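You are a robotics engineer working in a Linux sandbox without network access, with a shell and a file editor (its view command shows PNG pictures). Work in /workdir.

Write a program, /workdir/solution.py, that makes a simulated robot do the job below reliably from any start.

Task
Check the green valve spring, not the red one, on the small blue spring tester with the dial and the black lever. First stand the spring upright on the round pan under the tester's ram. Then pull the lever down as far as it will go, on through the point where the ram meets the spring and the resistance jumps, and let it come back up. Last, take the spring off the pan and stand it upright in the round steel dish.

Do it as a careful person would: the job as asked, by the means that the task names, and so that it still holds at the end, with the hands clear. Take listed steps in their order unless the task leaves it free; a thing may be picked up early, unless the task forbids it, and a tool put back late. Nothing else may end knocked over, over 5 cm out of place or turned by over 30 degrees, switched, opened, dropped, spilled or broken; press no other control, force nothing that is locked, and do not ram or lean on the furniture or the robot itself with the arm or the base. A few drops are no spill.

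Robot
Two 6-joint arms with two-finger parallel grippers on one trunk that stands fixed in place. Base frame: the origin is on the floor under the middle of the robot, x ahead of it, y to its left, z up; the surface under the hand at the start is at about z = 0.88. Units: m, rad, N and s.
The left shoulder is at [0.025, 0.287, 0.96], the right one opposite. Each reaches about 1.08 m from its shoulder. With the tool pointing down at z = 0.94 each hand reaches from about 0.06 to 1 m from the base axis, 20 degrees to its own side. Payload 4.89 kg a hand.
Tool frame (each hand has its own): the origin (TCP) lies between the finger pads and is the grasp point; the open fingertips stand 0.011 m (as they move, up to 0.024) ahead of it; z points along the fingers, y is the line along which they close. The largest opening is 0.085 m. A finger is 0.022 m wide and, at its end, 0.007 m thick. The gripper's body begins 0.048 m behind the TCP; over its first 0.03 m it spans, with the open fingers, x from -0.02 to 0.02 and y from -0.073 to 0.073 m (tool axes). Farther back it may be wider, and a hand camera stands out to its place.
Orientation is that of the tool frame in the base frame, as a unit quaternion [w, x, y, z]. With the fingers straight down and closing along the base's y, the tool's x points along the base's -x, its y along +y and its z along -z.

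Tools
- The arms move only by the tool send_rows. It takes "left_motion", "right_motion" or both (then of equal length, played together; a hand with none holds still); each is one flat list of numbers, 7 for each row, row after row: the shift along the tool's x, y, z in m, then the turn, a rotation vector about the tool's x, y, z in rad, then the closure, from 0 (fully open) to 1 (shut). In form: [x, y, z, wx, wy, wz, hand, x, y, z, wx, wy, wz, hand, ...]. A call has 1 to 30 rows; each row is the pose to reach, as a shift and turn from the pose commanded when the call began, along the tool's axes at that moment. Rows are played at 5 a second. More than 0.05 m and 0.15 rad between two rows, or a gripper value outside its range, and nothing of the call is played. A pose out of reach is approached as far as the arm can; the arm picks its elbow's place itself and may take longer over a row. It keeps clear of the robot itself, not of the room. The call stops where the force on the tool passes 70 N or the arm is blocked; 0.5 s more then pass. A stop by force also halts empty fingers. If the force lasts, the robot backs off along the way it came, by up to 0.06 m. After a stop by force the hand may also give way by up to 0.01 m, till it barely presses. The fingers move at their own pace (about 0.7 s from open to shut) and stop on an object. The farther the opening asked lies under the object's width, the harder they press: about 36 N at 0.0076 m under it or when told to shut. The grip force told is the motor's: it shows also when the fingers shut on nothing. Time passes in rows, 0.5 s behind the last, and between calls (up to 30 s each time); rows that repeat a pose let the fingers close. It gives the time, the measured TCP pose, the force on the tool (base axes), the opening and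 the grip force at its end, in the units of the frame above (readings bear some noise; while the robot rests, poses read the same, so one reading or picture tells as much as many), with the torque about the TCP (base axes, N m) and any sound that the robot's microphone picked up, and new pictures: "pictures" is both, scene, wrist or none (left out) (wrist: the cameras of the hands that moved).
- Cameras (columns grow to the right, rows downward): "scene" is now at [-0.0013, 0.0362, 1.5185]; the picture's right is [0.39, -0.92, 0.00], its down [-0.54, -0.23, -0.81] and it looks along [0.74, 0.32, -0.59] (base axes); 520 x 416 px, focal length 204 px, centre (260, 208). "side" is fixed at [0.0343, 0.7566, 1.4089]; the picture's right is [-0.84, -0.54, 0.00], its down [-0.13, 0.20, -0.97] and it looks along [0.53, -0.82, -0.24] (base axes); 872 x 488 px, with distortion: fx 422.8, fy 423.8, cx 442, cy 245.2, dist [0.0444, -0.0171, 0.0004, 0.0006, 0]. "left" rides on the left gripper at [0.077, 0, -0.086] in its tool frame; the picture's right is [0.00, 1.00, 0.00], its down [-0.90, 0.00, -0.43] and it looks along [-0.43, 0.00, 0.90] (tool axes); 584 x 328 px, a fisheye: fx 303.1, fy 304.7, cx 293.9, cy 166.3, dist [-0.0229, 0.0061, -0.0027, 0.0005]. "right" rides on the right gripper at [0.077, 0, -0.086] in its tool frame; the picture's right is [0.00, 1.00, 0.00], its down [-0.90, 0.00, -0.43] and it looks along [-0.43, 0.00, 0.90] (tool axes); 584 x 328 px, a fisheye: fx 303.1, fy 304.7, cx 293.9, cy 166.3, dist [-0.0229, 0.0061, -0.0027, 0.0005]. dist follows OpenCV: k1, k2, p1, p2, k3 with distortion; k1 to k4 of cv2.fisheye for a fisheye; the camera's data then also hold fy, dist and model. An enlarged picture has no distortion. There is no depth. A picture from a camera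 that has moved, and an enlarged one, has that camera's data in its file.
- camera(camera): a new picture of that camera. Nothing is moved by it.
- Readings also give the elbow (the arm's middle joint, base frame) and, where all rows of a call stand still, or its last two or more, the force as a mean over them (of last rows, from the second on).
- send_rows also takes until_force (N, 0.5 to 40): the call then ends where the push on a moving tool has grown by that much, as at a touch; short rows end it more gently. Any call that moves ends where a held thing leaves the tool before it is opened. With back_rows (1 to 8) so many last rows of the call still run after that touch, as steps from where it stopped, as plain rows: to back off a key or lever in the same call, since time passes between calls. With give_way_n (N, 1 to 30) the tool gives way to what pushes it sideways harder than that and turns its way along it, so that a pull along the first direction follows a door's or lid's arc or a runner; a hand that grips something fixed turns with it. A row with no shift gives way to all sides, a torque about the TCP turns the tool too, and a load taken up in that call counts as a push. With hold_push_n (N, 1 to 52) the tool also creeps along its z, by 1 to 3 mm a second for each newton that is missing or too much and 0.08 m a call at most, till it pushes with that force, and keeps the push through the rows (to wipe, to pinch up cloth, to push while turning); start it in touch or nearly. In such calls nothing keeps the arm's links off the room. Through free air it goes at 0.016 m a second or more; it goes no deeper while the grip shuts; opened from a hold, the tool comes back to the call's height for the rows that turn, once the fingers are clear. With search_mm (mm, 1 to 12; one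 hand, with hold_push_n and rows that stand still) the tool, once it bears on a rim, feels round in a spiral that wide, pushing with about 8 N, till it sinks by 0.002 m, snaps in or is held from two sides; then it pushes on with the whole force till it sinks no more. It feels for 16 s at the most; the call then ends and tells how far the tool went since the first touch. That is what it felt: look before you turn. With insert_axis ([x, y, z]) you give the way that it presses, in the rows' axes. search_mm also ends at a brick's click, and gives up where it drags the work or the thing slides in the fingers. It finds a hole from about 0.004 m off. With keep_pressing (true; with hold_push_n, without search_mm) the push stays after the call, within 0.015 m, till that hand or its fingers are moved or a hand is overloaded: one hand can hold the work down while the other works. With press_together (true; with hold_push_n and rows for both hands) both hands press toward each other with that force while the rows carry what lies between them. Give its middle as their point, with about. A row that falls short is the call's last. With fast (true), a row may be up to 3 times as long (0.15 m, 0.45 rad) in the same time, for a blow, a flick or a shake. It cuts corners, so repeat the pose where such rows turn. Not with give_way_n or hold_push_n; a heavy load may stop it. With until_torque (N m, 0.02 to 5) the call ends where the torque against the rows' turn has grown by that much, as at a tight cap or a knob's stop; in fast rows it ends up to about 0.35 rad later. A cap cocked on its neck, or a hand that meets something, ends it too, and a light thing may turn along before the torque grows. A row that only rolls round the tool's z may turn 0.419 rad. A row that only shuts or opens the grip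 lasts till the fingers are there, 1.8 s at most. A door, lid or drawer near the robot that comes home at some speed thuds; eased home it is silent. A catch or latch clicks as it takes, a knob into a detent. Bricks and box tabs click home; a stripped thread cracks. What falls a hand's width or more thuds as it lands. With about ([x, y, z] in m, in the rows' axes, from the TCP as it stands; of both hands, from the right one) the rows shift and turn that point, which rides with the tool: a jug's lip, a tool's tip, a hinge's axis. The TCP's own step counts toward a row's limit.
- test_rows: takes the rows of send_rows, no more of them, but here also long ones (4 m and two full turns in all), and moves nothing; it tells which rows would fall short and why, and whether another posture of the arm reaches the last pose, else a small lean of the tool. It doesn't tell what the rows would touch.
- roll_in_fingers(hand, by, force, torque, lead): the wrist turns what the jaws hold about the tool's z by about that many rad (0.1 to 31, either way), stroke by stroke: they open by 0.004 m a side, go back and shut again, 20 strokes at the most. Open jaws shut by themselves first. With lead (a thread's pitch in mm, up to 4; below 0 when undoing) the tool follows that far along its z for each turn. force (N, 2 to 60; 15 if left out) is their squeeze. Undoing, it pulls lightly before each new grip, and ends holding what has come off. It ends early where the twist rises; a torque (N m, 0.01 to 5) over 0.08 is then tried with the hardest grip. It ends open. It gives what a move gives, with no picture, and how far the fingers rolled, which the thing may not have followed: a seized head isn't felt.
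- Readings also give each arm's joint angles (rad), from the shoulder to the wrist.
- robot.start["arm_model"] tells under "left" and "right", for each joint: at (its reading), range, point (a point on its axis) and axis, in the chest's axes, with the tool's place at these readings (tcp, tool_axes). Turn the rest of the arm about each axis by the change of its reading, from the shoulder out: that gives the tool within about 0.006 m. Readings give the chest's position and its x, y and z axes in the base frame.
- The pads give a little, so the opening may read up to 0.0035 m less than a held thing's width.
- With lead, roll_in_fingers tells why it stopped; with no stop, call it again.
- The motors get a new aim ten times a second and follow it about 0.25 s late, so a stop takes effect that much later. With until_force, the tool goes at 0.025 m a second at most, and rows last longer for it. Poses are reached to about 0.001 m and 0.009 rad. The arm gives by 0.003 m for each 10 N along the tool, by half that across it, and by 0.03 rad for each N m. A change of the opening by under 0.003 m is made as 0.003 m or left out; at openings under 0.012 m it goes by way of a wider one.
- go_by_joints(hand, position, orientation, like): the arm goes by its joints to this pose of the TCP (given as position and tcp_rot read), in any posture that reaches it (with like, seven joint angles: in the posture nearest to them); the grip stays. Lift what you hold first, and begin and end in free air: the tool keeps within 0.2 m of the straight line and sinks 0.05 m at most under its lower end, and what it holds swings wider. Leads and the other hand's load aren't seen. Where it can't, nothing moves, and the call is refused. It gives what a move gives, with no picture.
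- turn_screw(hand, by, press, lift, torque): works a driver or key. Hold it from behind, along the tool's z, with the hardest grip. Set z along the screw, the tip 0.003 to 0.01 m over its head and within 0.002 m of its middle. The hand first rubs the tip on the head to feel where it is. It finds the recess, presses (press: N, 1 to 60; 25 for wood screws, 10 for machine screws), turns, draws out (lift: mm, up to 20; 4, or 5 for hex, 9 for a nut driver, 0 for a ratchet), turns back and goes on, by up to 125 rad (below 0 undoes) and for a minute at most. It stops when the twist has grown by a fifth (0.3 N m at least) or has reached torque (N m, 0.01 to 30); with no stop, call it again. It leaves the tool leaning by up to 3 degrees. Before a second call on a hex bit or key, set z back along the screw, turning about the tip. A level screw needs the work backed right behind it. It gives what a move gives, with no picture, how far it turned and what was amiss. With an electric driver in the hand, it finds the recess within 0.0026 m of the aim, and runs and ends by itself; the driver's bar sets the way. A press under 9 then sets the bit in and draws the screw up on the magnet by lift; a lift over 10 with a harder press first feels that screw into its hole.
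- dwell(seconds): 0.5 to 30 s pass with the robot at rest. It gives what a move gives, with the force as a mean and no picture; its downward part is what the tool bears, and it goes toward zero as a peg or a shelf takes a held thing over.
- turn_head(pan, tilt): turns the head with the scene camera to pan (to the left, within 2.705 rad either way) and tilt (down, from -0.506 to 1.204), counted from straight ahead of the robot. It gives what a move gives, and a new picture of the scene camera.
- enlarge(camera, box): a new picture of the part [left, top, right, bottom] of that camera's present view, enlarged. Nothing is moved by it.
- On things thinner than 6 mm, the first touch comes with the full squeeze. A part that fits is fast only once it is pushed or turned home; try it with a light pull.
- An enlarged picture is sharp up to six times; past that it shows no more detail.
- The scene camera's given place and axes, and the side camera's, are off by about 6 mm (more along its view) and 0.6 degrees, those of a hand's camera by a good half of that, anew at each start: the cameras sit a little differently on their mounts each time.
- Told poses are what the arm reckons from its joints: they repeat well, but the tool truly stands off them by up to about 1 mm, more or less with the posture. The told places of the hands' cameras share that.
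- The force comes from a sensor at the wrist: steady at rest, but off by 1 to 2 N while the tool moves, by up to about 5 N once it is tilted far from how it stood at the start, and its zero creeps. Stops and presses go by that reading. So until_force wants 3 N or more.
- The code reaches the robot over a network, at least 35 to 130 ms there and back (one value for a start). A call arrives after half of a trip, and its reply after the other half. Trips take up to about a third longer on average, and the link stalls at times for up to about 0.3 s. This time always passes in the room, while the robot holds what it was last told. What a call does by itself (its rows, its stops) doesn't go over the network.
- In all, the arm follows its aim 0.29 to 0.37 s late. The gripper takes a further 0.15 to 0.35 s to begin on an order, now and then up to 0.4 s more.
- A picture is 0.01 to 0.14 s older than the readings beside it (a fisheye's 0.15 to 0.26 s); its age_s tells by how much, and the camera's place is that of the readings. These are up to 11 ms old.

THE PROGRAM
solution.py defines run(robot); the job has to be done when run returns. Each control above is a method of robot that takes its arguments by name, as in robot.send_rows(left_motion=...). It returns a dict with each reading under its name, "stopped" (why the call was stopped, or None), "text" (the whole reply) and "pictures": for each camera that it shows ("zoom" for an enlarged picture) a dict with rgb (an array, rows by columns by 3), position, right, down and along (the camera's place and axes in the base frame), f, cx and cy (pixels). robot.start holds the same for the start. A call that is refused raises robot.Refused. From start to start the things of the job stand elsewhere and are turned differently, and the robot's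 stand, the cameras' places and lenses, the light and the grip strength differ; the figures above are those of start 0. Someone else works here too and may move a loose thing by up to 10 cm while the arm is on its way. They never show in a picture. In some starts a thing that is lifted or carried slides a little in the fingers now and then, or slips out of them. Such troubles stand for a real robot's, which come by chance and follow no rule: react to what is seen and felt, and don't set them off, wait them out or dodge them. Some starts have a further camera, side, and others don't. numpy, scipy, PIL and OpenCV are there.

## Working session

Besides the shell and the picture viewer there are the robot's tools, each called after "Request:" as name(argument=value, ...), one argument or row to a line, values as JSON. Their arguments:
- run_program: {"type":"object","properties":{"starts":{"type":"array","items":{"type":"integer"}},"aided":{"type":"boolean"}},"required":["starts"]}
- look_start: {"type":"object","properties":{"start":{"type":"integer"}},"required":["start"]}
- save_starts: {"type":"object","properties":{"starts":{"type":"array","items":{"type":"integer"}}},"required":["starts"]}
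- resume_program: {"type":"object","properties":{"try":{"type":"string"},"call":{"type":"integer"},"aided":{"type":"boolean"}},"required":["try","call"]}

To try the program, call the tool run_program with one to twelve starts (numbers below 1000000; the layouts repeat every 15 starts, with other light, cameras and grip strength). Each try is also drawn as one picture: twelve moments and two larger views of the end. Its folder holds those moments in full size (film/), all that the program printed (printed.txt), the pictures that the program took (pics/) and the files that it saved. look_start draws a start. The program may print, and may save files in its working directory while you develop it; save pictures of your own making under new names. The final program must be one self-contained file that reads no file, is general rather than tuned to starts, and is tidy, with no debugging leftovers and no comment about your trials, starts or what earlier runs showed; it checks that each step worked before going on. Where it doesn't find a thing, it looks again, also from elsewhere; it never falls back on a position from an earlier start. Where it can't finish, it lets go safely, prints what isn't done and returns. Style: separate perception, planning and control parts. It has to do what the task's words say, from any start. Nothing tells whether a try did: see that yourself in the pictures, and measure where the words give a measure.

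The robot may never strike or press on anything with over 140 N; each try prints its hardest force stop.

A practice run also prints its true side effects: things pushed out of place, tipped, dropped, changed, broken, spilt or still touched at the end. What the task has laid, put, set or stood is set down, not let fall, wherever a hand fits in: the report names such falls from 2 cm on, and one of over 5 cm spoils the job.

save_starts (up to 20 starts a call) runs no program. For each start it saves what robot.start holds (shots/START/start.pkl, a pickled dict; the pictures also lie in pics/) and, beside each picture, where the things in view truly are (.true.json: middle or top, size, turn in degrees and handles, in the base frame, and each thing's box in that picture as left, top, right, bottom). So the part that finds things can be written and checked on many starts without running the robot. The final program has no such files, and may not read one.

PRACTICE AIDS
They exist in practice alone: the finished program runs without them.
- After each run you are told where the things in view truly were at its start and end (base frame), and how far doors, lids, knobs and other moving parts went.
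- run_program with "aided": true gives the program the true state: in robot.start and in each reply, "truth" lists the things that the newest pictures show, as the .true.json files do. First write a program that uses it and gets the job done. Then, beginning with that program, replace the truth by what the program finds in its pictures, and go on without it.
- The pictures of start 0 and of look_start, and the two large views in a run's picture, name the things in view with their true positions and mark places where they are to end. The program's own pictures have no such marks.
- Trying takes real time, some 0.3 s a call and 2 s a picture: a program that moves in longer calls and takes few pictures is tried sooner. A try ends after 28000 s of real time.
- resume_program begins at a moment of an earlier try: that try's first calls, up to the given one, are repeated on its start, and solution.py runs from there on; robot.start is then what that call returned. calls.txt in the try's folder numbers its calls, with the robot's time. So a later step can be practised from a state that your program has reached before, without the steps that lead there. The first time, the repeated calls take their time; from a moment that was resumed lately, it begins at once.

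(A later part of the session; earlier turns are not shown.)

```bash
cd /workdir; cat src/e_control.py
```

```text
# ======================================================================================
# Control
# ======================================================================================

class Setback(Exception):
    """A step went wrong in a way that another attempt may mend."""


class Stuck(Exception):
    """The job cannot be taken any further."""


class Hand:
    """One arm with its gripper; turns poses and paths into calls of the robot."""

    def __init__(self, robot, name, readings):
        self.robot, self.name, self.readings = robot, name, readings
        chest = pose_of(readings["chest position"], np.array(readings["chest axes"]).T)
        self.arm = Arm(readings["arm_model"][name], chest)
        self.closure = 0.0
        self.clasped = FULL_OPENING  # the opening at which the fingers last closed on something

    def _reading(self, key):
        return np.array(self.readings[f"{self.name}_{key}"], float)

    @property
    def pose(self):
        turned = Rotation.from_quat(np.roll(self._reading("tcp_rot"), -1))
        return pose_of(self._reading("position"), turned.as_matrix())

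    @property
    def angles(self):
        return self._reading("joint angles")[JOINTS]

    @property
    def opening(self):
        return float(self._reading("gripper_width"))

    @property
    def force(self):
        return self._reading("ft_force")

    def balls(self):
        return Balls(self.arm.balls(self.angles), self.arm.ball_radii)

    def _call(self, tool, **arguments):
        try:
            reply = tool(**arguments)
        except self.robot.Refused as refusal:
            raise Setback(f"a move was refused: {refusal}") from refusal
        self.readings.update(reply)
        return reply["stopped"]

    def step(self, steps, **options):
        """Play poses given in the tool's commanded frame; tells why that stopped, if it did."""
        shifts, spins = difference(np.eye(4), steps)
        rows = np.column_stack([shifts, spins, np.full(len(steps), self.closure)])
        return self._call(self.robot.send_rows, **{f"{self.name}_motion": rows.ravel().tolist()},
                          **options)

    def play(self, poses, **options):
        for first in range(0, len(poses), 22):
            part = poses[first:first + 22]
            stopped = self.step(inverse(self.pose) @ part, **options)
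            if stopped or not is_near(self.pose, part[-1], 0.006, 0.06):
                raise Setback(stopped or "the hand fell short of its pose")

    def move(self, goal, step=0.012, **options):
        """Go straight to a pose."""
        self.play(line(self.pose, goal, step), **options)

    def feel(self, goal, step):
        """Go straight toward a pose till something is touched; tells whether it was."""
        poses = line(self.pose, goal, step)
        for first in range(0, len(poses), 30):
            stopped = self.step(inverse(self.pose) @ poses[first:first + 30], until_force=4)
            if stopped and "force" not in stopped:
                raise Setback(stopped)
            if stopped:
                return True
        return False

    def travel(self, path, gaps):
        """Follow a path of joint angles, slower where the gaps round the arm are small."""
        poses = self.arm.tool(path)
        shifts, spins = difference(np.vstack([self.pose[None], poses[:-1]]), poses)
        shares = np.maximum(np.linalg.norm(shifts, axis=1) / np.clip(0.6 * gaps, 0.012, 0.036),
                            np.linalg.norm(spins, axis=1) / 0.11)
        rows, filled, crossing = [], 0, False
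        for index, angles in enumerate(path):
            if abs(angles[4]) < WRIST_SINGULAR - 0.08:
                if not crossing and index:
                    self.play(np.array(rows + [poses[index - 1]]))
                rows, filled, crossing = [], 0, True
            elif crossing:
                self._by_joints(poses[index], angles)
                crossing = False
            else:
                filled += shares[index]
                if index + 1 == len(path) or filled + shares[index + 1] > 1:
                    rows, filled = rows + [poses[index]], 0
        self.play(np.array(rows))
        if np.abs(self.angles - path[-1]).max() > 0.15:
            raise Setback("the arm did not take the planned posture")

    def retrace(self, path):
        """Go a short way back along a path on which the arm was stopped."""
        misses = effort(self.angles, path)
        behind = path[:misses.argmin()][::-1][:10]
        if misses.min() < 0.3 and np.all(np.abs(behind[:, 4]) > WRIST_SINGULAR):
            self.play(self.arm.tool(behind))

    def _by_joints(self, pose, angles):
        quaternion = np.roll(Rotation.from_matrix(pose[:3, :3]).as_quat(), 1)
        stopped = self._call(self.robot.go_by_joints, hand=self.name, position=pose[:3, 3].tolist(),
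                             orientation=quaternion.tolist(), like=np.insert(angles, 2, 0).tolist())
        if stopped:
            raise Setback(stopped)

    def set_opening(self, opening):
        closure = float(np.clip(1 - opening / FULL_OPENING, 0, 1))
        if closure != self.closure:
            self.closure = closure
            self.step(np.tile(np.eye(4), (3, 1, 1)))

    def clasp(self, width):
        """Shut the fingers; tells whether they hold a thing of about that width."""
        self.set_opening(0)
        self.clasped = self.opening
        return 0.6 * width < self.opening < width + 0.006

    def still_holds(self):
        return self.closure == 1 and self.opening > self.clasped - 0.004


# Places to look from: the target in the tester's frame, heading, pitch and distance.
SURVEY_STATIONS = (((-0.03, 0, 0.25), 0, 22, 0.37), ((-0.03, 0, 0.08), -35, 45, 0.38),
                   ((-0.1, 0, 0), 0, 75, 0.44), ((-0.03, 0, 0.08), 35, 45, 0.38))
SEARCH_STATIONS = (*(((x, y, 0), 0, 72, 0.36) for x in (-0.2, 0.0) for y in (0.0, -0.25, 0.25)),
                   *SURVEY_STATIONS, *(((0.17, y, 0), 0, 55, 0.36) for y in (-0.18, 0.18)))


class Job:
    """Each step looks, plans, acts and checks, and starts over after a setback."""

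    def __init__(self, robot):
        readings = dict(robot.start)
        self.hands = [Hand(robot, name, readings) for name in ("left", "right")]
        self.eyes = Eyes(robot, self.hands)
        self.world = None
        self.held = None  # the spring's pose in the tool frame while it is held
        self.way = None  # the way that the hand last took to a grip
        self.set_down = True  # false from when the spring is taken till it is properly set down
        self.odd_touches = 0  # how often the held spring met something at an unexpected height
        self.dead_ends = 0  # how often in a row no grip on the spring could be planned
        self.swaps = 0  # how often in a row the arms were changed without getting at the spring
        self.doubts = 0  # how many approaches in a row ended because the spring seemed elsewhere
        self.failed = {hand.name: [] for hand in self.hands}  # postures where a way went wrong
        self.way_out = []  # poses that lead from close quarters back into free air
        self.views = []  # all that the tester and the cameras' mounts are fitted to
        self.sightings = []

    @property
    def hand(self):
        return self.hands[0]

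    def planner(self):
        return Planner(self.world, self.hand.arm, self.hand.angles, self.hands[1].balls(),
                       self.held, self.failed[self.hand.name])

    def travel(self, *goals):
        """Take the working arm to the first of the joint goals that it can get to."""
        routes = (self.planner().travel(goal, self.hand.opening) for goal in goals)
        path, gaps = next(filter(None, routes), (None, None))
        if path is None:
            raise Setback("no free path was found")
        try:
            self.hand.travel(path, gaps)
        except Setback:
            self.hand.retrace(path)
            raise

    def go_to_station(self, target, *wish):
        self.travel(*self.planner().viewpoints(apply(self.world.tester, [target])[0], *wish))

    @contextmanager
    def noting_failure(self):
        """If the present way goes wrong, later plans keep away from its posture."""
        try:
            yield
        except Setback:
            if self.held is None or self.hand.still_holds():
                flip = self.hand.arm.flip_of(self.way.angles)
                self.failed[self.hand.name].append(self.hand.arm.solve(self.way.poses[-1], flip))
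            raise

    def go_to_hover(self, way):
        self.way = way
        if self.held is None:
            self.hand.set_opening(way.opening)
        with self.noting_failure():
            self.travel(way.angles)

    def enter(self, poses):
        """Go warily through close quarters, keeping note of the way back."""
        with self.noting_failure():
            for pose in poses:
                self.way_out.append(self.hand.pose)
                self.hand.move(pose, until_force=9)

    def back_out(self):
        while self.way_out:
            self.hand.move(self.way_out.pop(), step=0.008)

    def raise_way_out(self, rise):
        """Keep a spring that has sunk in the fingers clear of a rim that it was lifted over."""
        _, corner, final = self.way.poses
        if self.way_out and rise > 0.004 and (corner - final)[2, 3] > 2 * LIFT:
            self.way_out = [shifted(pose, rise * Z) for pose in (*self.way_out, self.hand.pose)]

    def attempt(self, step, tries):
        """Repeat a step till it reports success."""
        for _ in range(tries):
            try:
                if step():
                    return
            except Setback as setback:
                print("Setback:", setback)
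                self.recover()
        raise Stuck("too many setbacks")

    def recover(self):
        try:
            if self.hand.closure == 1 and (self.held is None or not self.hand.still_holds()):
                self.let_go()
            self.back_out()
        except Setback as setback:
            print("Setback on the way back:", setback)
        self.way_out.clear()

    # ---- Getting to know the bench ----------------------------------------------------

    def begin(self):
        found = self.eyes.search_tester()
        if found is None:
            raise Stuck("the spring tester was not found")
        tester, closer = found
        self.world, self.views = World(tester), [closer]
        self.take_in([self.eyes.overview(tester)])
        self.hands.sort(key=lambda hand: -np.linalg.norm(hand.arm.points[0] - tester[:3, 3]))
        self.change_hands()
        self.locate_dish()

    def change_hands(self):
        """Park the working arm and go on with the other, whose camera is calibrated first."""
        self.attempt(self.park, 3)
        self.hands.reverse()
        if all(view.camera != self.hand.name for view in self.views):
            self.attempt(self.survey, 3)

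    def park(self):
        self.travel(PARKED, PARKED + [0.3, -0.2, 0.2, 0, 0, 0.3])
        return True

    def survey(self):
        self.hand.set_opening(FULL_OPENING)
        visited, closer, wide = set(), [], []
        for station in (each for each in 2 * SURVEY_STATIONS if each not in visited):
            try:
                self.go_to_station(*station)
            except Setback as setback:
                print("A place to look from was not reached:", setback)
                continue
            visited.add(station)
            closer.append(self.eyes.from_hand(self.hand))
            wide += [self.eyes.from_hand(self.hand, wide=True), self.eyes.from_head()]
        if len(closer) < 2:
            return False
        mount, pad_quality = fit_hand_mount(closer)
        mounts = {**self.eyes.mounts, self.hand.name: mount}
        for view in closer:
            view.remount(mount)
        reaches = [0.025, 0.018, 0.012, 0.008, 0.005, 0.003, 0.002, 0.0015]
        tester, quality = fit_tester(self.views + closer, self.world.tester, reaches, mounts)
        if min(quality, pad_quality) < 0.45:
            return False
        self.world.tester, self.eyes.mounts = tester, mounts
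        self.views += closer
        self.take_in(wide)
        return True

    def take_in(self, views):
        """Add wide views to the picture of the bench."""
        for view in views + [view for view, _ in self.sightings]:
            view.remount(self.eyes.mounts[view.camera])
        for view in sorted(views, key=lambda view: view.camera != "scene"):
            self.world.update(view, self.held is not None)
        self.sightings += [(view, self.world.clouds()) for view in views]
        self.world.clutter = Clutter(self.world.tester, self.sightings)

    def look(self, wide=False):
        """Update the world from the hand's camera; tells whether the green spring shows."""
        return self.world.update(self.eyes.from_hand(self.hand, wide), self.held is not None)

    def search(self, found):
        """Look from one place after another till found(view) holds."""
        def shows():
            return (found(self.eyes.from_hand(self.hand))
                    or found(self.eyes.from_hand(self.hand, wide=True))
                    or found(self.eyes.overview(self.world.tester)))

        if shows():
            return True
        for station in SEARCH_STATIONS:
            try:
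                self.go_to_station(*station)
            except Setback:
                continue
            if shows():
                return True
        return False

    def locate_spring(self):
        self.world.green = None
        if not self.search(self.world.update):
            raise Stuck("the green spring was not found")
        if not is_upright(self.world.green):
            middle = spring_middle(inverse(self.world.tester) @ self.world.green)
            with suppress(Setback):
                self.go_to_station(middle, 0, 62, 0.28)
                self.look()

    def locate_dish(self):
        def shows_dish(view):
            self.world.update(view, self.held is not None)
            return self.world.dish_sure

        if not (self.world.dish_sure or self.search(shows_dish)):
            raise Stuck("the dish was not found")

    # ---- Moving the spring ------------------------------------------------------------

    def bring_spring(self, goals, arrived):
        """Stand the spring at one of goals(world), till arrived(world) is seen to hold."""
        def step():
            if self.held is not None:
                self.put_down(goals)
            if self.world.green is None:
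                self.locate_spring()
            self.locate_dish()
            if self.set_down and arrived(self.world):
                return True
            transfer = self.planner().next_transfer(goals(self.world))
            if transfer is None and arrived(self.world):
                return True
            if transfer is None:
                self.get_unstuck()
            elif self.pick_up(transfer):
                self.put_down(goals if transfer.direct else lambda world: transfer.goals)
            return False

        self.attempt(step, 30)

    def get_unstuck(self):
        """With no grip on offer, roll the spring into the open or let the other arm try."""
        self.dead_ends += 1
        way, draw = self.planner().way_to_roll()
        if way is None or self.dead_ends % 3 == (0 if is_lying(self.world.green) else 1):
            self.swaps += 1
            if self.swaps > 4:
                raise Stuck("neither arm can get at the spring where it is")
            self.change_hands()
            self.world.green = None
            return
        self.swaps = 0
        self.go_to_hover(way)
        if self.spring_stays(close_up=False):
            self.world.green = None
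            self.enter(way.poses[1:2])
            if self.hand.feel(shifted(way.poses[-1], -0.006 * Z), step=0.0012):
                pressed = shifted(self.hand.pose, -0.002 * Z)
                self.way_out.append(shifted(pressed, draw + 0.02 * Z))
                stroke = line(pressed, shifted(pressed, draw), 0.003)
                self.hand.play(np.vstack([pressed[None], stroke]), until_force=25)
            self.back_out()

    def spring_stays(self, close_up):
        """Look again; tells whether the spring is still where it was thought to be."""
        before, view = self.world.green, self.eyes.from_hand(self.hand)
        in_sight = is_in_sight(view, before, self.world.supports())
        if close_up and not in_sight:  # the sliver that shows from under the ram would mislead
            return True
        if not self.world.update(view) and in_sight:
            seen, must_show = find_spring_by_outline(view, before), not close_up and self.doubts < 2
            self.world.green = before if seen is None and not must_show else seen
            return self.world.green is not None
        shift = np.linalg.norm(spring_middle(self.world.green) - spring_middle(before))
        if self.doubts > 2 and shift < 0.018:
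            self.world.green = before
        return is_same_stance(self.world.green, before, 0.005 + 0.002 * self.doubts)

    def pick_up(self, transfer):
        """Take the spring, unless it turns out to be elsewhere than planned."""
        planned = self.world.green
        self.go_to_hover(transfer.pick)
        hover, corner, final = transfer.pick.poses
        for legs in ([], [halfway(hover, corner)], [corner, final]):
            correction = spring_middle(self.world.green) - spring_middle(planned)
            self.enter([shifted(pose, correction) for pose in legs])
            if not self.spring_stays(close_up=len(legs) == 2):
                self.doubts += 1
                self.back_out()
                return False
        held, self.world.green = between_fingers(inverse(self.hand.pose) @ self.world.green), None
        self.doubts, self.dead_ends, self.swaps, self.set_down = 0, 0, 0, False
        if not self.hand.clasp(grip_width(held)):
            raise Setback("the fingers did not close on the spring")
        self.held = held
        self.back_out()
        return True

    def grip_stays(self):
        """Look again; tells whether the held spring and the dish are as they were."""
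        held, dish = self.held, self.world.dish
        view = self.eyes.from_hand(self.hand)
        if not self.hand.still_holds():
            raise Setback("the spring is no longer in the fingers")
        self.world.update(view, holding=True)
        seen = None if is_lying(view.tool @ held) else find_held_spring(view, held)
        self.held = held if seen is None else seen
        self.raise_way_out((view.tool @ (held - self.held))[2, 3])
        return (is_near(held, self.held, 0.004, 0.07) and self.world.dish_sure
                and np.linalg.norm(self.world.dish - dish) < 0.007)

    def put_down(self, goals):
        """Set the held spring down at one of goals(world) or, failing that, on the bench."""
        self.grip_stays()
        for patience in reversed(range(5)):
            with suppress(Stuck):
                self.locate_dish()
            way = self.planner().way_to_unload(goals(self.world))
            if way is None:
                raise Setback("there is no way to set the spring down")
            hover, corner, final = way.poses
            self.go_to_hover(way)
            if patience and not self.grip_stays():
                continue
            self.enter([halfway(hover, corner)])
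            if not patience or self.grip_stays():
                break
            self.back_out()
        just_above = shifted(final, 0.02 * Z)
        self.enter([corner, just_above] if corner[2, 3] > just_above[2, 3] else [corner])
        self.touch_down(final)
        self.let_go()

    def touch_down(self, final):
        """Lower the spring till it stands on something, which should be at the final pose."""
        def miss():
            return (self.hand.pose @ self.held - goal)[2, 3] + 0.001

        goal = final @ self.held
        self.way_out.append(self.hand.pose)
        if not self.hand.feel(shifted(final, -0.035 * Z), step=0.0012):
            raise Setback("the spring met nothing to stand on")
        if abs(miss()) > 0.0075:
            self.grip_stays()
        if abs(miss()) > 0.0075 and self.odd_touches < 2:
            self.odd_touches += 1
            self.world.dish_sure = False
            self.raise_way_out(miss())
            raise Setback("the spring did not touch down at the expected height")
        self.odd_touches, self.set_down = 0, self.hand.still_holds()

    def let_go(self):
        self.held = None
        self.hand.set_opening(self.way.opening)
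        self.back_out()

    # ---- The lever --------------------------------------------------------------------

    def test_spring(self):
        """Press the spring on the pan; tells whether it stayed there and the lever is back up."""
        self.bring_spring(pan_goals, is_on_pan)
        way = self.planner().way_to_lever()
        if way is None:
            self.change_hands()
            return False
        self.go_to_hover(way)
        self.enter(way.poses[-1:])
        if not self.hand.clasp(HANDLE_WIDTH):
            raise Setback("the fingers did not close on the lever's handle")
        stroke = LeverStroke(self.hand, self.world.tester, self.world.lever)
        self.world.green = None
        try:
            with self.noting_failure():
                stroke.down()
        finally:
            stroke.up()
        released_at = stroke.angle
        self.let_go()
        angle = self.locate_lever(released_at)
        self.world.lever = angle if angle > 6 * DEG else 0.0
        self.locate_spring()
        return self.world.lever == 0 and is_on_pan(self.world)

    def locate_lever(self, released_at):
        """The lever's angle as seen or, if the ram shows from nowhere, as last felt."""
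        for station in SURVEY_STATIONS:
            with suppress(Setback):
                self.go_to_station(*station)
                angle = find_lever(self.eyes.from_hand(self.hand), self.world.tester)
                if angle is not None:
                    return angle
        return released_at

    # ---- Giving up --------------------------------------------------------------------

    def make_safe(self):
        """Set down what is held, as well as can be, and take the hand away."""
        def unload():
            if self.held is not None:
                self.put_down(lambda world: np.empty((0, 4, 4)))
            return True

        def lower():
            below = shifted(self.hand.pose, -0.09 * Z)
            if self.held is not None and self.hand.feel(below, step=0.003):
                self.way_out.append(shifted(self.hand.pose, 0.08 * Z))
                self.let_go()
            return self.held is None

        for step, tries in ((unload, 2), (lower, 8), (self.park, 2)):
            with suppress(Stuck):
                self.attempt(step, tries)


class LeverStroke:
    """Takes a gripped lever down to its stop and back along its arc."""

    def __init__(self, hand, tester, angle):
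        self.hand, self.tester, self.aim = hand, tester, angle
        self.grip = inverse(tester @ lever_swing(angle)) @ hand.pose
        self.rest_force = hand.force

    def _spoke(self, tool):
        return apply(inverse(self.tester), [tool[:3, 3]])[0] - PIVOT

    @property
    def angle(self):
        return angle_about(-Y, self.grip[:3, 3] - PIVOT, self._spoke(self.hand.pose))

    @property
    def load(self):
        """The force on the hand along the lever, against the pull, and along the pivot."""
        axes = self.tester[:3, :3] @ turn(-Y, self.angle)
        return (self.hand.force - self.rest_force) @ axes @ np.column_stack(
            [LEVER_REST, np.cross(Y, LEVER_REST), Y])

    def turn_to(self, aim):
        aims = np.linspace(self.aim, aim, int(abs(aim - self.aim) / (2 * DEG)) + 2)[1:]
        steps = inverse(lever_swing(self.aim) @ self.grip) @ lever_swing(aims) @ self.grip
        stopped = self.hand.step(np.vstack([steps, steps[-1:], steps[-1:]]))
        self.aim = self.angle if stopped else aim
        if stopped:
            raise Setback(stopped)

    def down(self):
        """Pull on through the spring's resistance till the lever stands against its stop."""
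        while self.angle < LEVER_TRAVEL - 3.5 * DEG:
            if self.load[1] > 48 or self.aim > self.angle + 10 * DEG:
                raise Setback("the lever is blocked short of its stop")
            stride = 8 if self.aim < 36 * DEG else 3 if self.aim < 69 * DEG else 1.5
            self.turn_to(self.aim + stride * DEG)
        sprung = self.load[1]
        # Past the lever's travel the fingers are sliding, and the load can grow no further.
        while self.load[1] < sprung + (13 if self.angle < LEVER_TRAVEL + 1 * DEG else 5):
            if self.angle > LEVER_TRAVEL + 4 * DEG:
                raise Setback("the lever's stop was not felt")
            self.turn_to(self.aim + 1 * DEG)

    def up(self):
        """Guide the lever back till it is all but home."""
        while self.aim > 1.1 * DEG and self.load[1] > -12:
            self.turn_to(max(self.aim - (20 if self.aim > 25 * DEG else 8) * DEG, 1 * DEG))


def run(robot):
    job = Job(robot)
    steps = [("find the tester and the dish", job.begin),
             ("stand the green spring on the pan", lambda: job.bring_spring(pan_goals, is_on_pan)),
             ("pull the lever and let it come back up", lambda: job.attempt(job.test_spring, 4)),
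             ("stand the spring in the dish", lambda: job.bring_spring(dish_goals, is_in_dish)),
             ("take the hand away", lambda: job.attempt(job.park, 3))]
    for index, (_, step) in enumerate(steps):
        try:
            step()
        except (Stuck, robot.Refused) as reason:
            if job.world is not None and job.world.clutter is not None:
                job.make_safe()
            print(f"Stopped: {reason}. Not done:", "; ".join(name for name, _ in steps[index:]))
            return
    print("Done: the spring was tested and stands in the dish.")
```

```bash
cd /workdir; cat src/c_world.py src/b_shapes.py; sed -n 1,209p src/a_geometry.py
```

```text
@dataclass
class World:
    """What is known of the bench. A thing that has not been found is None."""
    tester: np.ndarray
    clutter: Clutter = None
    dish: np.ndarray = None
    dish_sure: bool = False
    green: np.ndarray = None
    reds: tuple = ()  # every place where a red spring was seen
    lever: float = 0.0

    def supports(self):
        """The things that a spring can stand on or be hidden by."""
        dish = [] if self.dish is None else [Group(pose_of(self.dish), DISH)]
        return [Group(self.tester, TESTER_BODY + (PAN_SEAT,))] + dish

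    def obstacles(self):
        """All but the lever and the green spring, which the hand has to close in on."""
        bench = Box((-2, -2, 0), (2, 2, self.tester[2, 3]))
        return self.supports() + [Group(red, [SPRING]) for red in self.reds] + [bench, self.clutter]

    def clouds(self):
        """Convex clouds of points that cover the known things."""
        placed = [(self.tester, TESTER_BODY), (self.tester @ lever_swing(self.lever), TESTER_LEVER),
                  *((spring, [SPRING]) for spring in (self.green, *self.reds)),
                  (None if self.dish is None else pose_of(self.dish), DISH)]
        return [apply(pose, solid.skin(0.02))
                for pose, solids in placed if pose is not None for solid in solids]

    def update(self, view, holding=False):
        """Take in what a view shows of the loose things; tells whether the green one shows."""
        dish = find_dish(view, self.tester, self.dish)
        if dish is not None:
            self.dish, self.dish_sure = dish, True
        elif self.dish_sure:
            self.dish_sure = not is_dish_gone(view, self.dish)
        red, quality = find_spring(view, RED, self.tester, self.supports())
        if red is not None:
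            others = [old for old in self.reds
                      if np.linalg.norm(spring_middle(old) - spring_middle(red)) > 0.035]
            if quality > 0.6 or len(others) == len(self.reds):
                self.reds = (*others, red)
        if holding:
            return False
        green, _ = find_spring(view, GREEN, self.tester, self.supports(), self.green)
        self.green = self.green if green is None else green
        return green is not None


# ======================================================================================
# Shapes of the things and of the hand
# ======================================================================================

BENCH_HEIGHT = 0.88  # nominal; the fit of the tester gives the real one

# The spring's frame: origin under its foot, z up to its steel cap.
SPRING_RADIUS = 0.018
SPRING_LENGTH = 0.0485
SPRING_DISC = 0.0035
CAP_HOLE_RADIUS = 0.004
COIL_RADIUS = 0.0172
SPRING = Rod(0 * Z, SPRING_LENGTH * Z, SPRING_RADIUS)
UPSIDE_DOWN = pose_of(SPRING_LENGTH * Z, turn(Y, np.pi))

# The dish's frame: origin on the bench under its middle.
DISH_RADIUS = 0.075
DISH_HEIGHT = 0.041
DISH_FLOOR = 0.014
DISH_FLOOR_RADIUS = 0.064
DISH = (Rod(0 * Z, DISH_FLOOR * Z, DISH_FLOOR_RADIUS),
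        Rod(0 * Z, 0.028 * Z, DISH_RADIUS - 0.002, DISH_FLOOR_RADIUS + 0.002),
        Rod(0.028 * Z, DISH_HEIGHT * Z, DISH_RADIUS, DISH_FLOOR_RADIUS + 0.004))

# The tester's frame: origin on the bench under the pan, x to its back, z up.
PLATE = Box((-0.084, -0.09, 0.0), (0.144, 0.09, 0.005))
BASE = Box((-0.06, -0.065, 0.0), (0.115, 0.065, 0.07))
HEAD = Box((-0.025, -0.03, 0.2165), (0.11, 0.03, 0.276))
CASTING_FILLET = 0.008
PAN = Rod(0.07 * Z, 0.0795 * Z, 0.04)
PAN_SEAT = Rod(PAN.start, 0.085 * Z, PAN.radius)  # a spring's foot rests at its top
RAM_FOOT = Rod(0.156 * Z, 0.163 * Z, 0.0335)
RAM = Rod(0.163 * Z, 0.31 * Z, 0.009)
RAM_TRAVEL = 0.04
COLUMN = Rod(np.array([0.085, 0, 0.07]), np.array([0.085, 0, 0.3]), 0.016)
DIAL = Rod(np.array([-0.059, 0, 0.037]), np.array([-0.067, 0, 0.0394]), 0.034)
DIAL_FACE_RADIUS = 0.03
PIVOT = np.array([0.015, -0.046, 0.25])
HUB = Rod(PIVOT + 0.02 * Y, PIVOT - 0.012 * Y, 0.015)
LEVER_RISE = 55 * DEG
LEVER_TRAVEL = 75 * DEG
LEVER_REST = turn(Y, LEVER_RISE) @ -X
LEVER_SHAFT = Rod(PIVOT, PIVOT + 0.12 * LEVER_REST, 0.008)
LEVER_HANDLE = Rod(PIVOT + 0.115 * LEVER_REST, PIVOT + 0.2 * LEVER_REST, 0.0135)
TESTER_BODY = (PLATE, BASE, HEAD, PAN, RAM_FOOT, RAM, COLUMN, DIAL, HUB)
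TESTER_LEVER = (LEVER_SHAFT, LEVER_HANDLE)

# The robot's beam and camera mast in the base frame, and its hand in the tool frame.
TRUNK = (Box((-0.2, -0.58, 0.0), (0.2, 0.58, 0.82)), Rod(0.8 * Z, 1.65 * Z, 0.09))
FULL_OPENING = 0.085
OPEN_PAD = Box((-0.011, 0.0425, -0.0265), (0.011, 0.0492, 0.011))
HAND_CAMERA = pose_of((0.077, 0, -0.086),
                      np.column_stack([Y, unit((-0.9, 0, -0.43)), unit((-0.43, 0, 0.9))]))


def lever_swing(angle):
    """How the lever and whatever holds it move, in the tester's frame, when pulled down."""
    return pose_of(PIVOT) @ pose_of(axes=turn(-Y, angle)) @ pose_of(-PIVOT)


def room_behind(height):
    """How far the hand may go behind the pan: less far higher up, where the wall bears things."""
    return np.interp(height, [0.18, 0.38], [0.31, 0.15])


def finger_boxes(opening):
    """Pads, knuckles and links of both fingers in the tool frame."""
    half = opening / 2
    tip = 0.024 - 0.013 * (opening / FULL_OPENING) ** 2
    spans = [(0.011, half, half + 0.008, tip - 0.04, tip),
             (0.008, half + 0.004, half + 0.013, tip - 0.045, tip - 0.008),
             (0.0145, 0.8 * half, half + 0.014, tip - 0.056, tip - 0.038),
             (0.0195, 0.007, 0.7 * half + 0.016, -0.08, tip - 0.056),
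             (0.012, half, half + 0.0315, tip - 0.07, tip - 0.045),
             (0.0135, 0.03, max(0.069, half + 0.031), -0.094, -0.052)]
    return [Box((-x, min(side * a, side * b), back), (x, max(side * a, side * b), front))
            for side in (-1, 1) for x, a, b, back, front in spans]


HAND_BODY = (Box((-0.02, -0.043, -0.095), (0.02, 0.043, -0.048)),
             Box((-0.028, -0.038, -0.095), (0.028, 0.038, -0.078)),
             Rod(-0.094 * Z, -0.19 * Z, 0.039),
             Box((-0.054, -0.032, -0.12), (-0.03, 0.032, -0.08)),
             Rod(np.array([0.0766, 0, -0.0852]), np.array([0.088, 0, -0.109]), 0.016),
             Rod(np.array([0.037, 0, -0.12]), np.array([0.075, 0, -0.1]), 0.007))
HAND_BALLS = Balls(np.array([[0, 0, -0.15], [-0.01, 0, -0.1], [0.082, 0, -0.097], [0, 0, -0.005],
                             [0, 0.04, -0.055], [0, -0.04, -0.055]]),
                   np.array([0.045, 0.052, 0.024, 0.05, 0.038, 0.038]))


@lru_cache
def hand_points(opening):
    """Points spread over the outside of the hand."""
    fingers = finger_boxes(opening)
    points = np.vstack([box.skin(0.013) for box in fingers]
                       + [part.skin(0.018) for part in HAND_BODY])
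    return points[nearest(fingers + list(HAND_BODY), points) > -0.001]


def spring_middle(pose):
    return apply(pose, [SPRING_LENGTH / 2 * Z])[..., 0, :]


def is_held_by_ends(held):
    return abs(held[1, 2]) > 0.7


def is_between_pads(held):
    axis = apply(held, np.linspace(SPRING.start, SPRING.end, 20))
    return Box((-0.011, -0.02, -0.018), (0.011, 0.02, 0.022)).distance(axis).min() < 0.006


def is_upright(pose):
    return pose[2, 2] > 0.9


def is_lying(pose):
    return abs(pose[2, 2]) < 0.5


def is_same_stance(pose, other, distance):
    return (np.linalg.norm(spring_middle(pose) - spring_middle(other)) < distance
            and pose[:3, 2] @ other[:3, 2] > 0.98)


"""Check the green valve spring on the spring tester and stand it in the steel dish.

The file has five parts: geometry, the shapes of the things, perception (pictures to
poses), planning (poses to collision-free paths) and control (paths to robot calls).
Units are m, rad, N and s; poses are 4 x 4 matrices in the robot's base frame.
"""
from contextlib import contextmanager, suppress
from copy import copy
from dataclasses import dataclass, replace
from functools import cached_property, lru_cache
from itertools import product

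import cv2
import numpy as np
from scipy import ndimage
from scipy.spatial.transform import Rotation

# ======================================================================================
# Geometry
# ======================================================================================

X, Y, Z = np.eye(3)
DEG = np.pi / 180


def unit(vectors):
    vectors = np.asarray(vectors, float)
    return vectors / (np.linalg.norm(vectors, axis=-1, keepdims=True) + 1e-12)


def dot(a, b):
    return np.sum(a * b, axis=-1)


def wrap(angle):
    return (angle + np.pi) % (2 * np.pi) - np.pi


def ramp(value, zero, one):
    return np.clip((value - zero) / (one - zero), 0, 1)


def turn(axis, angle):
    """Rotation matrices about one unit axis by any array of angles."""
    skew = np.cross(np.eye(3), axis)
    angle = np.asarray(angle, float)[..., None, None]
    return np.eye(3) + np.sin(angle) * skew + (1 - np.cos(angle)) * (skew @ skew)


def rotate(axes, vectors):
    return np.sum(axes * np.asarray(vectors, float)[..., None, :], axis=-1)


def angle_about(axis, a, b):
    return np.arctan2(dot(np.cross(a, b), axis), dot(a, b) - dot(a, axis) * dot(b, axis))


def pose_of(origin=(0, 0, 0), axes=np.eye(3)):
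    origin = np.asarray(origin, float)
    shape = np.broadcast_shapes(origin.shape[:-1], axes.shape[:-2])
    pose = np.broadcast_to(np.eye(4), shape + (4, 4)).copy()
    pose[..., :3, :3] = axes
    pose[..., :3, 3] = origin
    return pose


def inverse(pose):
    axes = np.swapaxes(pose[..., :3, :3], -1, -2)
    return pose_of(-rotate(axes, pose[..., :3, 3]), axes)


def apply(pose, points):
    """Points (n, 3) carried by poses (..., 4, 4), as an array (..., n, 3)."""
    axes = np.swapaxes(pose[..., :3, :3], -1, -2)
    return np.asarray(points, float) @ axes + pose[..., None, :3, 3]


def shifted(pose, shift):
    return pose_of(pose[..., :3, 3] + shift, pose[..., :3, :3])


def halfway(start, end):
    return shifted(start, (end - start)[:3, 3] / 2)


def nudge(values):
    """The pose for a shift and a rotation vector, six numbers in all."""
    return pose_of(values[:3], Rotation.from_rotvec(values[3:]).as_matrix())


def difference(start, end):
    """Shift and rotation vector from one pose to another, in the first one's axes."""
    step = inverse(start) @ end
    return step[..., :3, 3], Rotation.from_matrix(step[..., :3, :3]).as_rotvec()


def line(start, end, step):
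    """Poses on the straight way from start (left out) to end."""
    shift, spin = difference(start, end)
    count = int(max(np.linalg.norm(shift) / step, np.linalg.norm(spin) / (3 * step))) + 1
    parts = np.arange(1, count + 1)[:, None] / count
    return start @ pose_of(parts * shift, Rotation.from_rotvec(parts * spin).as_matrix())


def is_near(pose, other, distance, angle):
    shift, spin = difference(pose, other)
    return np.linalg.norm(shift) < distance and np.linalg.norm(spin) < angle


def axes_along(axis):
    """Some right-handed axes whose z is the given direction."""
    axis = unit(axis)
    side = unit(np.cross(axis, X if abs(axis[2]) > 0.7 else Z))
    return np.column_stack([np.cross(side, axis), side, axis])


def tool_axes(heading, pitch):
    """Tool axes with a level closing line, the camera on top and the fingers pitched down."""
    return turn(Z, heading) @ turn(Y, pitch) @ np.column_stack([Z, -Y, X])


@dataclass(frozen=True)
class Box:
    low: tuple
    high: tuple

    def distance(self, points):
        gap = np.maximum(self.low - points, points - self.high)
        return np.linalg.norm(np.maximum(gap, 0), axis=-1) + np.minimum(gap.max(-1), 0)

    def skin(self, step):
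        """Points spread over the surface."""
        points = lattice(*[np.linspace(a, b, int((b - a) / step) + 2)
                           for a, b in zip(self.low, self.high)])
        return points[self.distance(points) > -1e-6]


@dataclass(frozen=True)
class Rod:
    """A cylinder between two points; with a bore it is a tube."""
    start: np.ndarray
    end: np.ndarray
    radius: float
    bore: float = 0.0

    def distance(self, points):
        length = np.linalg.norm(self.end - self.start)
        offset = points - self.start
        along = offset @ ((self.end - self.start) / length)
        across = np.sqrt(np.maximum(dot(offset, offset) - along ** 2, 0))
        radial = across - self.radius
        if self.bore:
            radial = np.maximum(radial, self.bore - across)
        axial = np.abs(along - length / 2) - length / 2
        outside = np.hypot(np.maximum(radial, 0), np.maximum(axial, 0))
        return outside + np.minimum(np.maximum(radial, axial), 0)

    def skin(self, step):
        """Points spread over the side."""
        axes = axes_along(self.end - self.start)
        angles = np.linspace(0, 2 * np.pi, int(2 * np.pi * self.radius / step) + 7)[:-1]
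        ring = self.radius * turn(Z, angles)[:, :, 0] @ axes.T
        count = int(np.linalg.norm(self.end - self.start) / step) + 2
        return (np.linspace(self.start, self.end, count)[:, None] + ring).reshape(-1, 3)


@dataclass(frozen=True)
class Balls:
    centres: np.ndarray
    radii: np.ndarray

    def distance(self, points):
        squares = (dot(points, points)[..., None] - 2 * points @ self.centres.T
                   + dot(self.centres, self.centres))
        return np.min(np.sqrt(np.abs(squares)) - self.radii, axis=-1)


class Group:
    """Solids that share a frame. Far from them the distance is a lower bound."""

    def __init__(self, pose, solids):
        self.pose, self.solids = pose, solids
        skin = np.vstack([solid.skin(0.03) for solid in solids])
        self.bounds = Box(skin.min(0) - 0.003, skin.max(0) + 0.003)

    def distance(self, points):
        local = (points - self.pose[:3, 3]) @ self.pose[:3, :3]
        gaps = np.array(self.bounds.distance(local))
        near = gaps < 0.08
        gaps[near] = nearest(self.solids, local[near])
        return gaps


def nearest(solids, points):
    return np.min([solid.distance(points) for solid in solids], axis=0)


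def trace(solids, origins, rays):
    """How far each ray runs before it meets one of the solids, up to about 2 m."""
    depth = np.zeros(np.broadcast_shapes(np.shape(origins), np.shape(rays))[:-1])
    for _ in range(25):
        depth += np.clip(nearest(solids, origins + depth[..., None] * rays), 0, 2 - depth)
    return depth


def lattice(*ticks):
    """All combinations of the given values, one to a row."""
    return np.stack(np.meshgrid(*ticks, indexing="ij"), -1).reshape(-1, len(ticks))
```

```bash
cd /workdir; grep "aim\|travel" runs/031_start171/log.txt | sed -n 20,60p | cut -c1-260; ls runs/031_start171 runs/031_start171/film; sed -n 114,135p runs/031_start171/calls.txt | cut -c1-200
```

```text
[ 65 122.0]   aim 61.0 is 60.0 [ 0.5  8.3 -1.3] T [-0.19  0.61  0.24] 0.0256
[ 66 123.4]   aim 64.0 is 63.2 [2.1 8.6 1.3] T [-0.57  0.85 -0.27] 0.0256
[ 67 124.9]   aim 67.0 is 66.2 [ 0.2  9.7 -0.5] T [-0.5   0.73  0.3 ] 0.0256
[ 68 126.3]   aim 70.0 is 69.1 [ 1.2 10.2  0.4] T [-0.69  0.77 -0.54] 0.0256
[ 69 127.6]   aim 71.5 is 70.5 [2.4 9.8 0.1] T [-0.59  0.71 -0.29] 0.0256
[ 70 128.8]   aim 73.0 is 72.1 [-0.   9.  -1.5] T [-0.27  0.58  0.17] 0.0256
[ 71 130.1]   aim 74.0 is 72.9 [ 0.4 10.4 -0.7] T [-0.68  0.72 -0.15] 0.0256
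[ 72 131.3]   aim 75.0 is 73.7 [-0.6 14.2 -1.6] T [-0.39  0.98  0.26] 0.0256
[ 73 132.7]   aim 76.0 is 74.1 [-2.1 21.5 -1.3] T [-0.16  0.77  0.22] 0.0256
[ 74 134.0]   aim 77.0 is 74.4 [-4.2 33.6 -0.4] T [-0.29  0.91 -0.35] 0.0256
[ 75 137.2]   aim 57.0 is 56.2 [-1.9  7.1  0.4] T [-0.13  0.64  0.13] 0.0256
[ 76 140.5]   aim 37.0 is 36.2 [-1.   9.9  3.2] T [-0.37  0.08 -0.28] 0.0256
[ 77 143.7]   aim 17.0 is 16.1 [-5.3  9.4  0.8] T [-0.14  1.15  0.13] 0.0256
[ 78 145.8]   aim 9.0 is 7.9 [-2.5 12.   3.9] T [-0.12  0.18  0.  ] 0.0256
[ 79 147.8]   aim 1.0 is 0.0 [-5.1 12.5  4.4] T [-0.38  1.03 -0.41] 0.0256
[ 81 152.6] travel 0.9s [-0.21 -0.78  2.33 -0.03 -1.94  0.  ] (248, 0.03)
[ 89 173.5] travel 2.1s [-1.39 -0.24  2.48  1.79  0.39  1.1 ] (209, 0.021)
[104 212.1] travel 0.2s [-0.96 -0.1   2.38  1.37  0.53  0.59] (49, 0.02)
[110 220.2] travel 0.2s [-0.04 -0.37  2.1  -0.79 -1.91  0.43] (184, 0.023)
[114 228.4] travel 0.1s [-0.87 -0.37  2.22 -0.63 -1.65  0.1 ] (51, 0.036)
[116 235.2] travel 2.5s [-1.49 -0.56  2.44  1.83  0.96 -1.66] None
[116 235.2] travel 2.3s [-1.49 -0.56  2.44  1.83  0.96 -1.66] None
[116 235.2] travel 2.4s [-1.31 -0.52  2.3   1.83  1.21 -1.45] None
[116 235.2] travel 2.4s [-1.31 -0.52  2.3   1.83  1.21 -1.45] None
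[117 263.6] travel 0.1s [-0.45 -0.    2.12 -0.58 -2.13 -2.3 ] (76, 0.031)
[128 289.1] travel 0.1s [-0.72 -0.18  2.23 -0.45 -1.87 -2.76] (36, 0.032)
[131 298.1] travel 0.7s [-1.81 -0.45  2.47  1.54  0.93 -2.3 ] (204, 0.024)
[133 304.2] travel 0.1s [-1.6  -0.55  2.35  1.56  1.   -2.  ] (77, 0.024)
[134 307.7] travel 0.1s [-1.85 -0.42  2.47  1.49  0.91  0.77] None
[134 307.7] travel 0.0s [-1.81 -0.45  2.47  1.54  0.93 -2.3 ] None
[134 307.7] travel 0.1s [-1.6  -0.55  2.35  1.56  1.   -2.  ] (77, 0.024)
[135 318.1] travel 0.1s [-1.85 -0.42  2.47  1.49  0.91  0.77] None
[135 318.1] travel 0.1s [-1.98 -0.29  2.46  1.31  0.87  0.5 ] (115, 0.022)
[136 324.7] travel 0.1s [-1.98 -0.29  2.46  1.31  0.87  0.5 ] (115, 0.022)
[138 335.1] travel 0.1s [-0.94 -0.33  2.14  1.81  1.57  0.3 ] (147, 0.043)
[139 336.1] travel 0.1s [-0.89 -0.44  2.26  1.98  1.63  0.35] (155, 0.018)
[140 341.6] travel 0.1s [-1.01 -0.08  1.91  1.48  1.49  0.21] None
[141 351.1] travel 0.1s [-0.94 -0.33  2.14  1.81  1.57 -1.27] (128, 0.042)
[142 352.0] travel 0.1s [-0.94 -0.33  2.14  1.81  1.57  1.87] (165, 0.042)
[144 362.4] travel 0.1s [-0.53 -0.15  2.23 -0.5  -2.01 -2.56] None
[144 362.4] travel 0.1s [-0.83 -0.02  1.92 -0.92 -1.71 -2.76] (122, 0.03)
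runs/031_start171:
calls.txt
film
film.png
log.txt
pics
printed.txt
solution.py
views.pkl

runs/031_start171/film:
00_0s.png
01_16s.png
02_22s.png
03_57s.png
04_85s.png
05_106s.png
06_134s.png
07_162s.png
08_210s.png
09_280s.png
10_335s.png
11_402s.png
114 228.5 s enlarge
115 235.2 s send_rows
116 235.2 s enlarge
117 263.6 s send_rows
118 268.7 s send_rows
119 272.4 s send_rows
120 272.4 s enlarge
121 276.4 s send_rows
122 276.4 s enlarge
123 279.9 s send_rows
124 282.2 s send_rows
125 282.3 s enlarge
126 286.0 s send_rows
127 287.4 s send_rows
128 289.1 s send_rows
129 292.3 s send_rows
130 292.4 s enlarge
131 298.1 s send_rows
132 302.6 s send_rows
133 304.2 s go_by_joints
134 307.7 s go_by_joints
135 318.1 s send_rows
```

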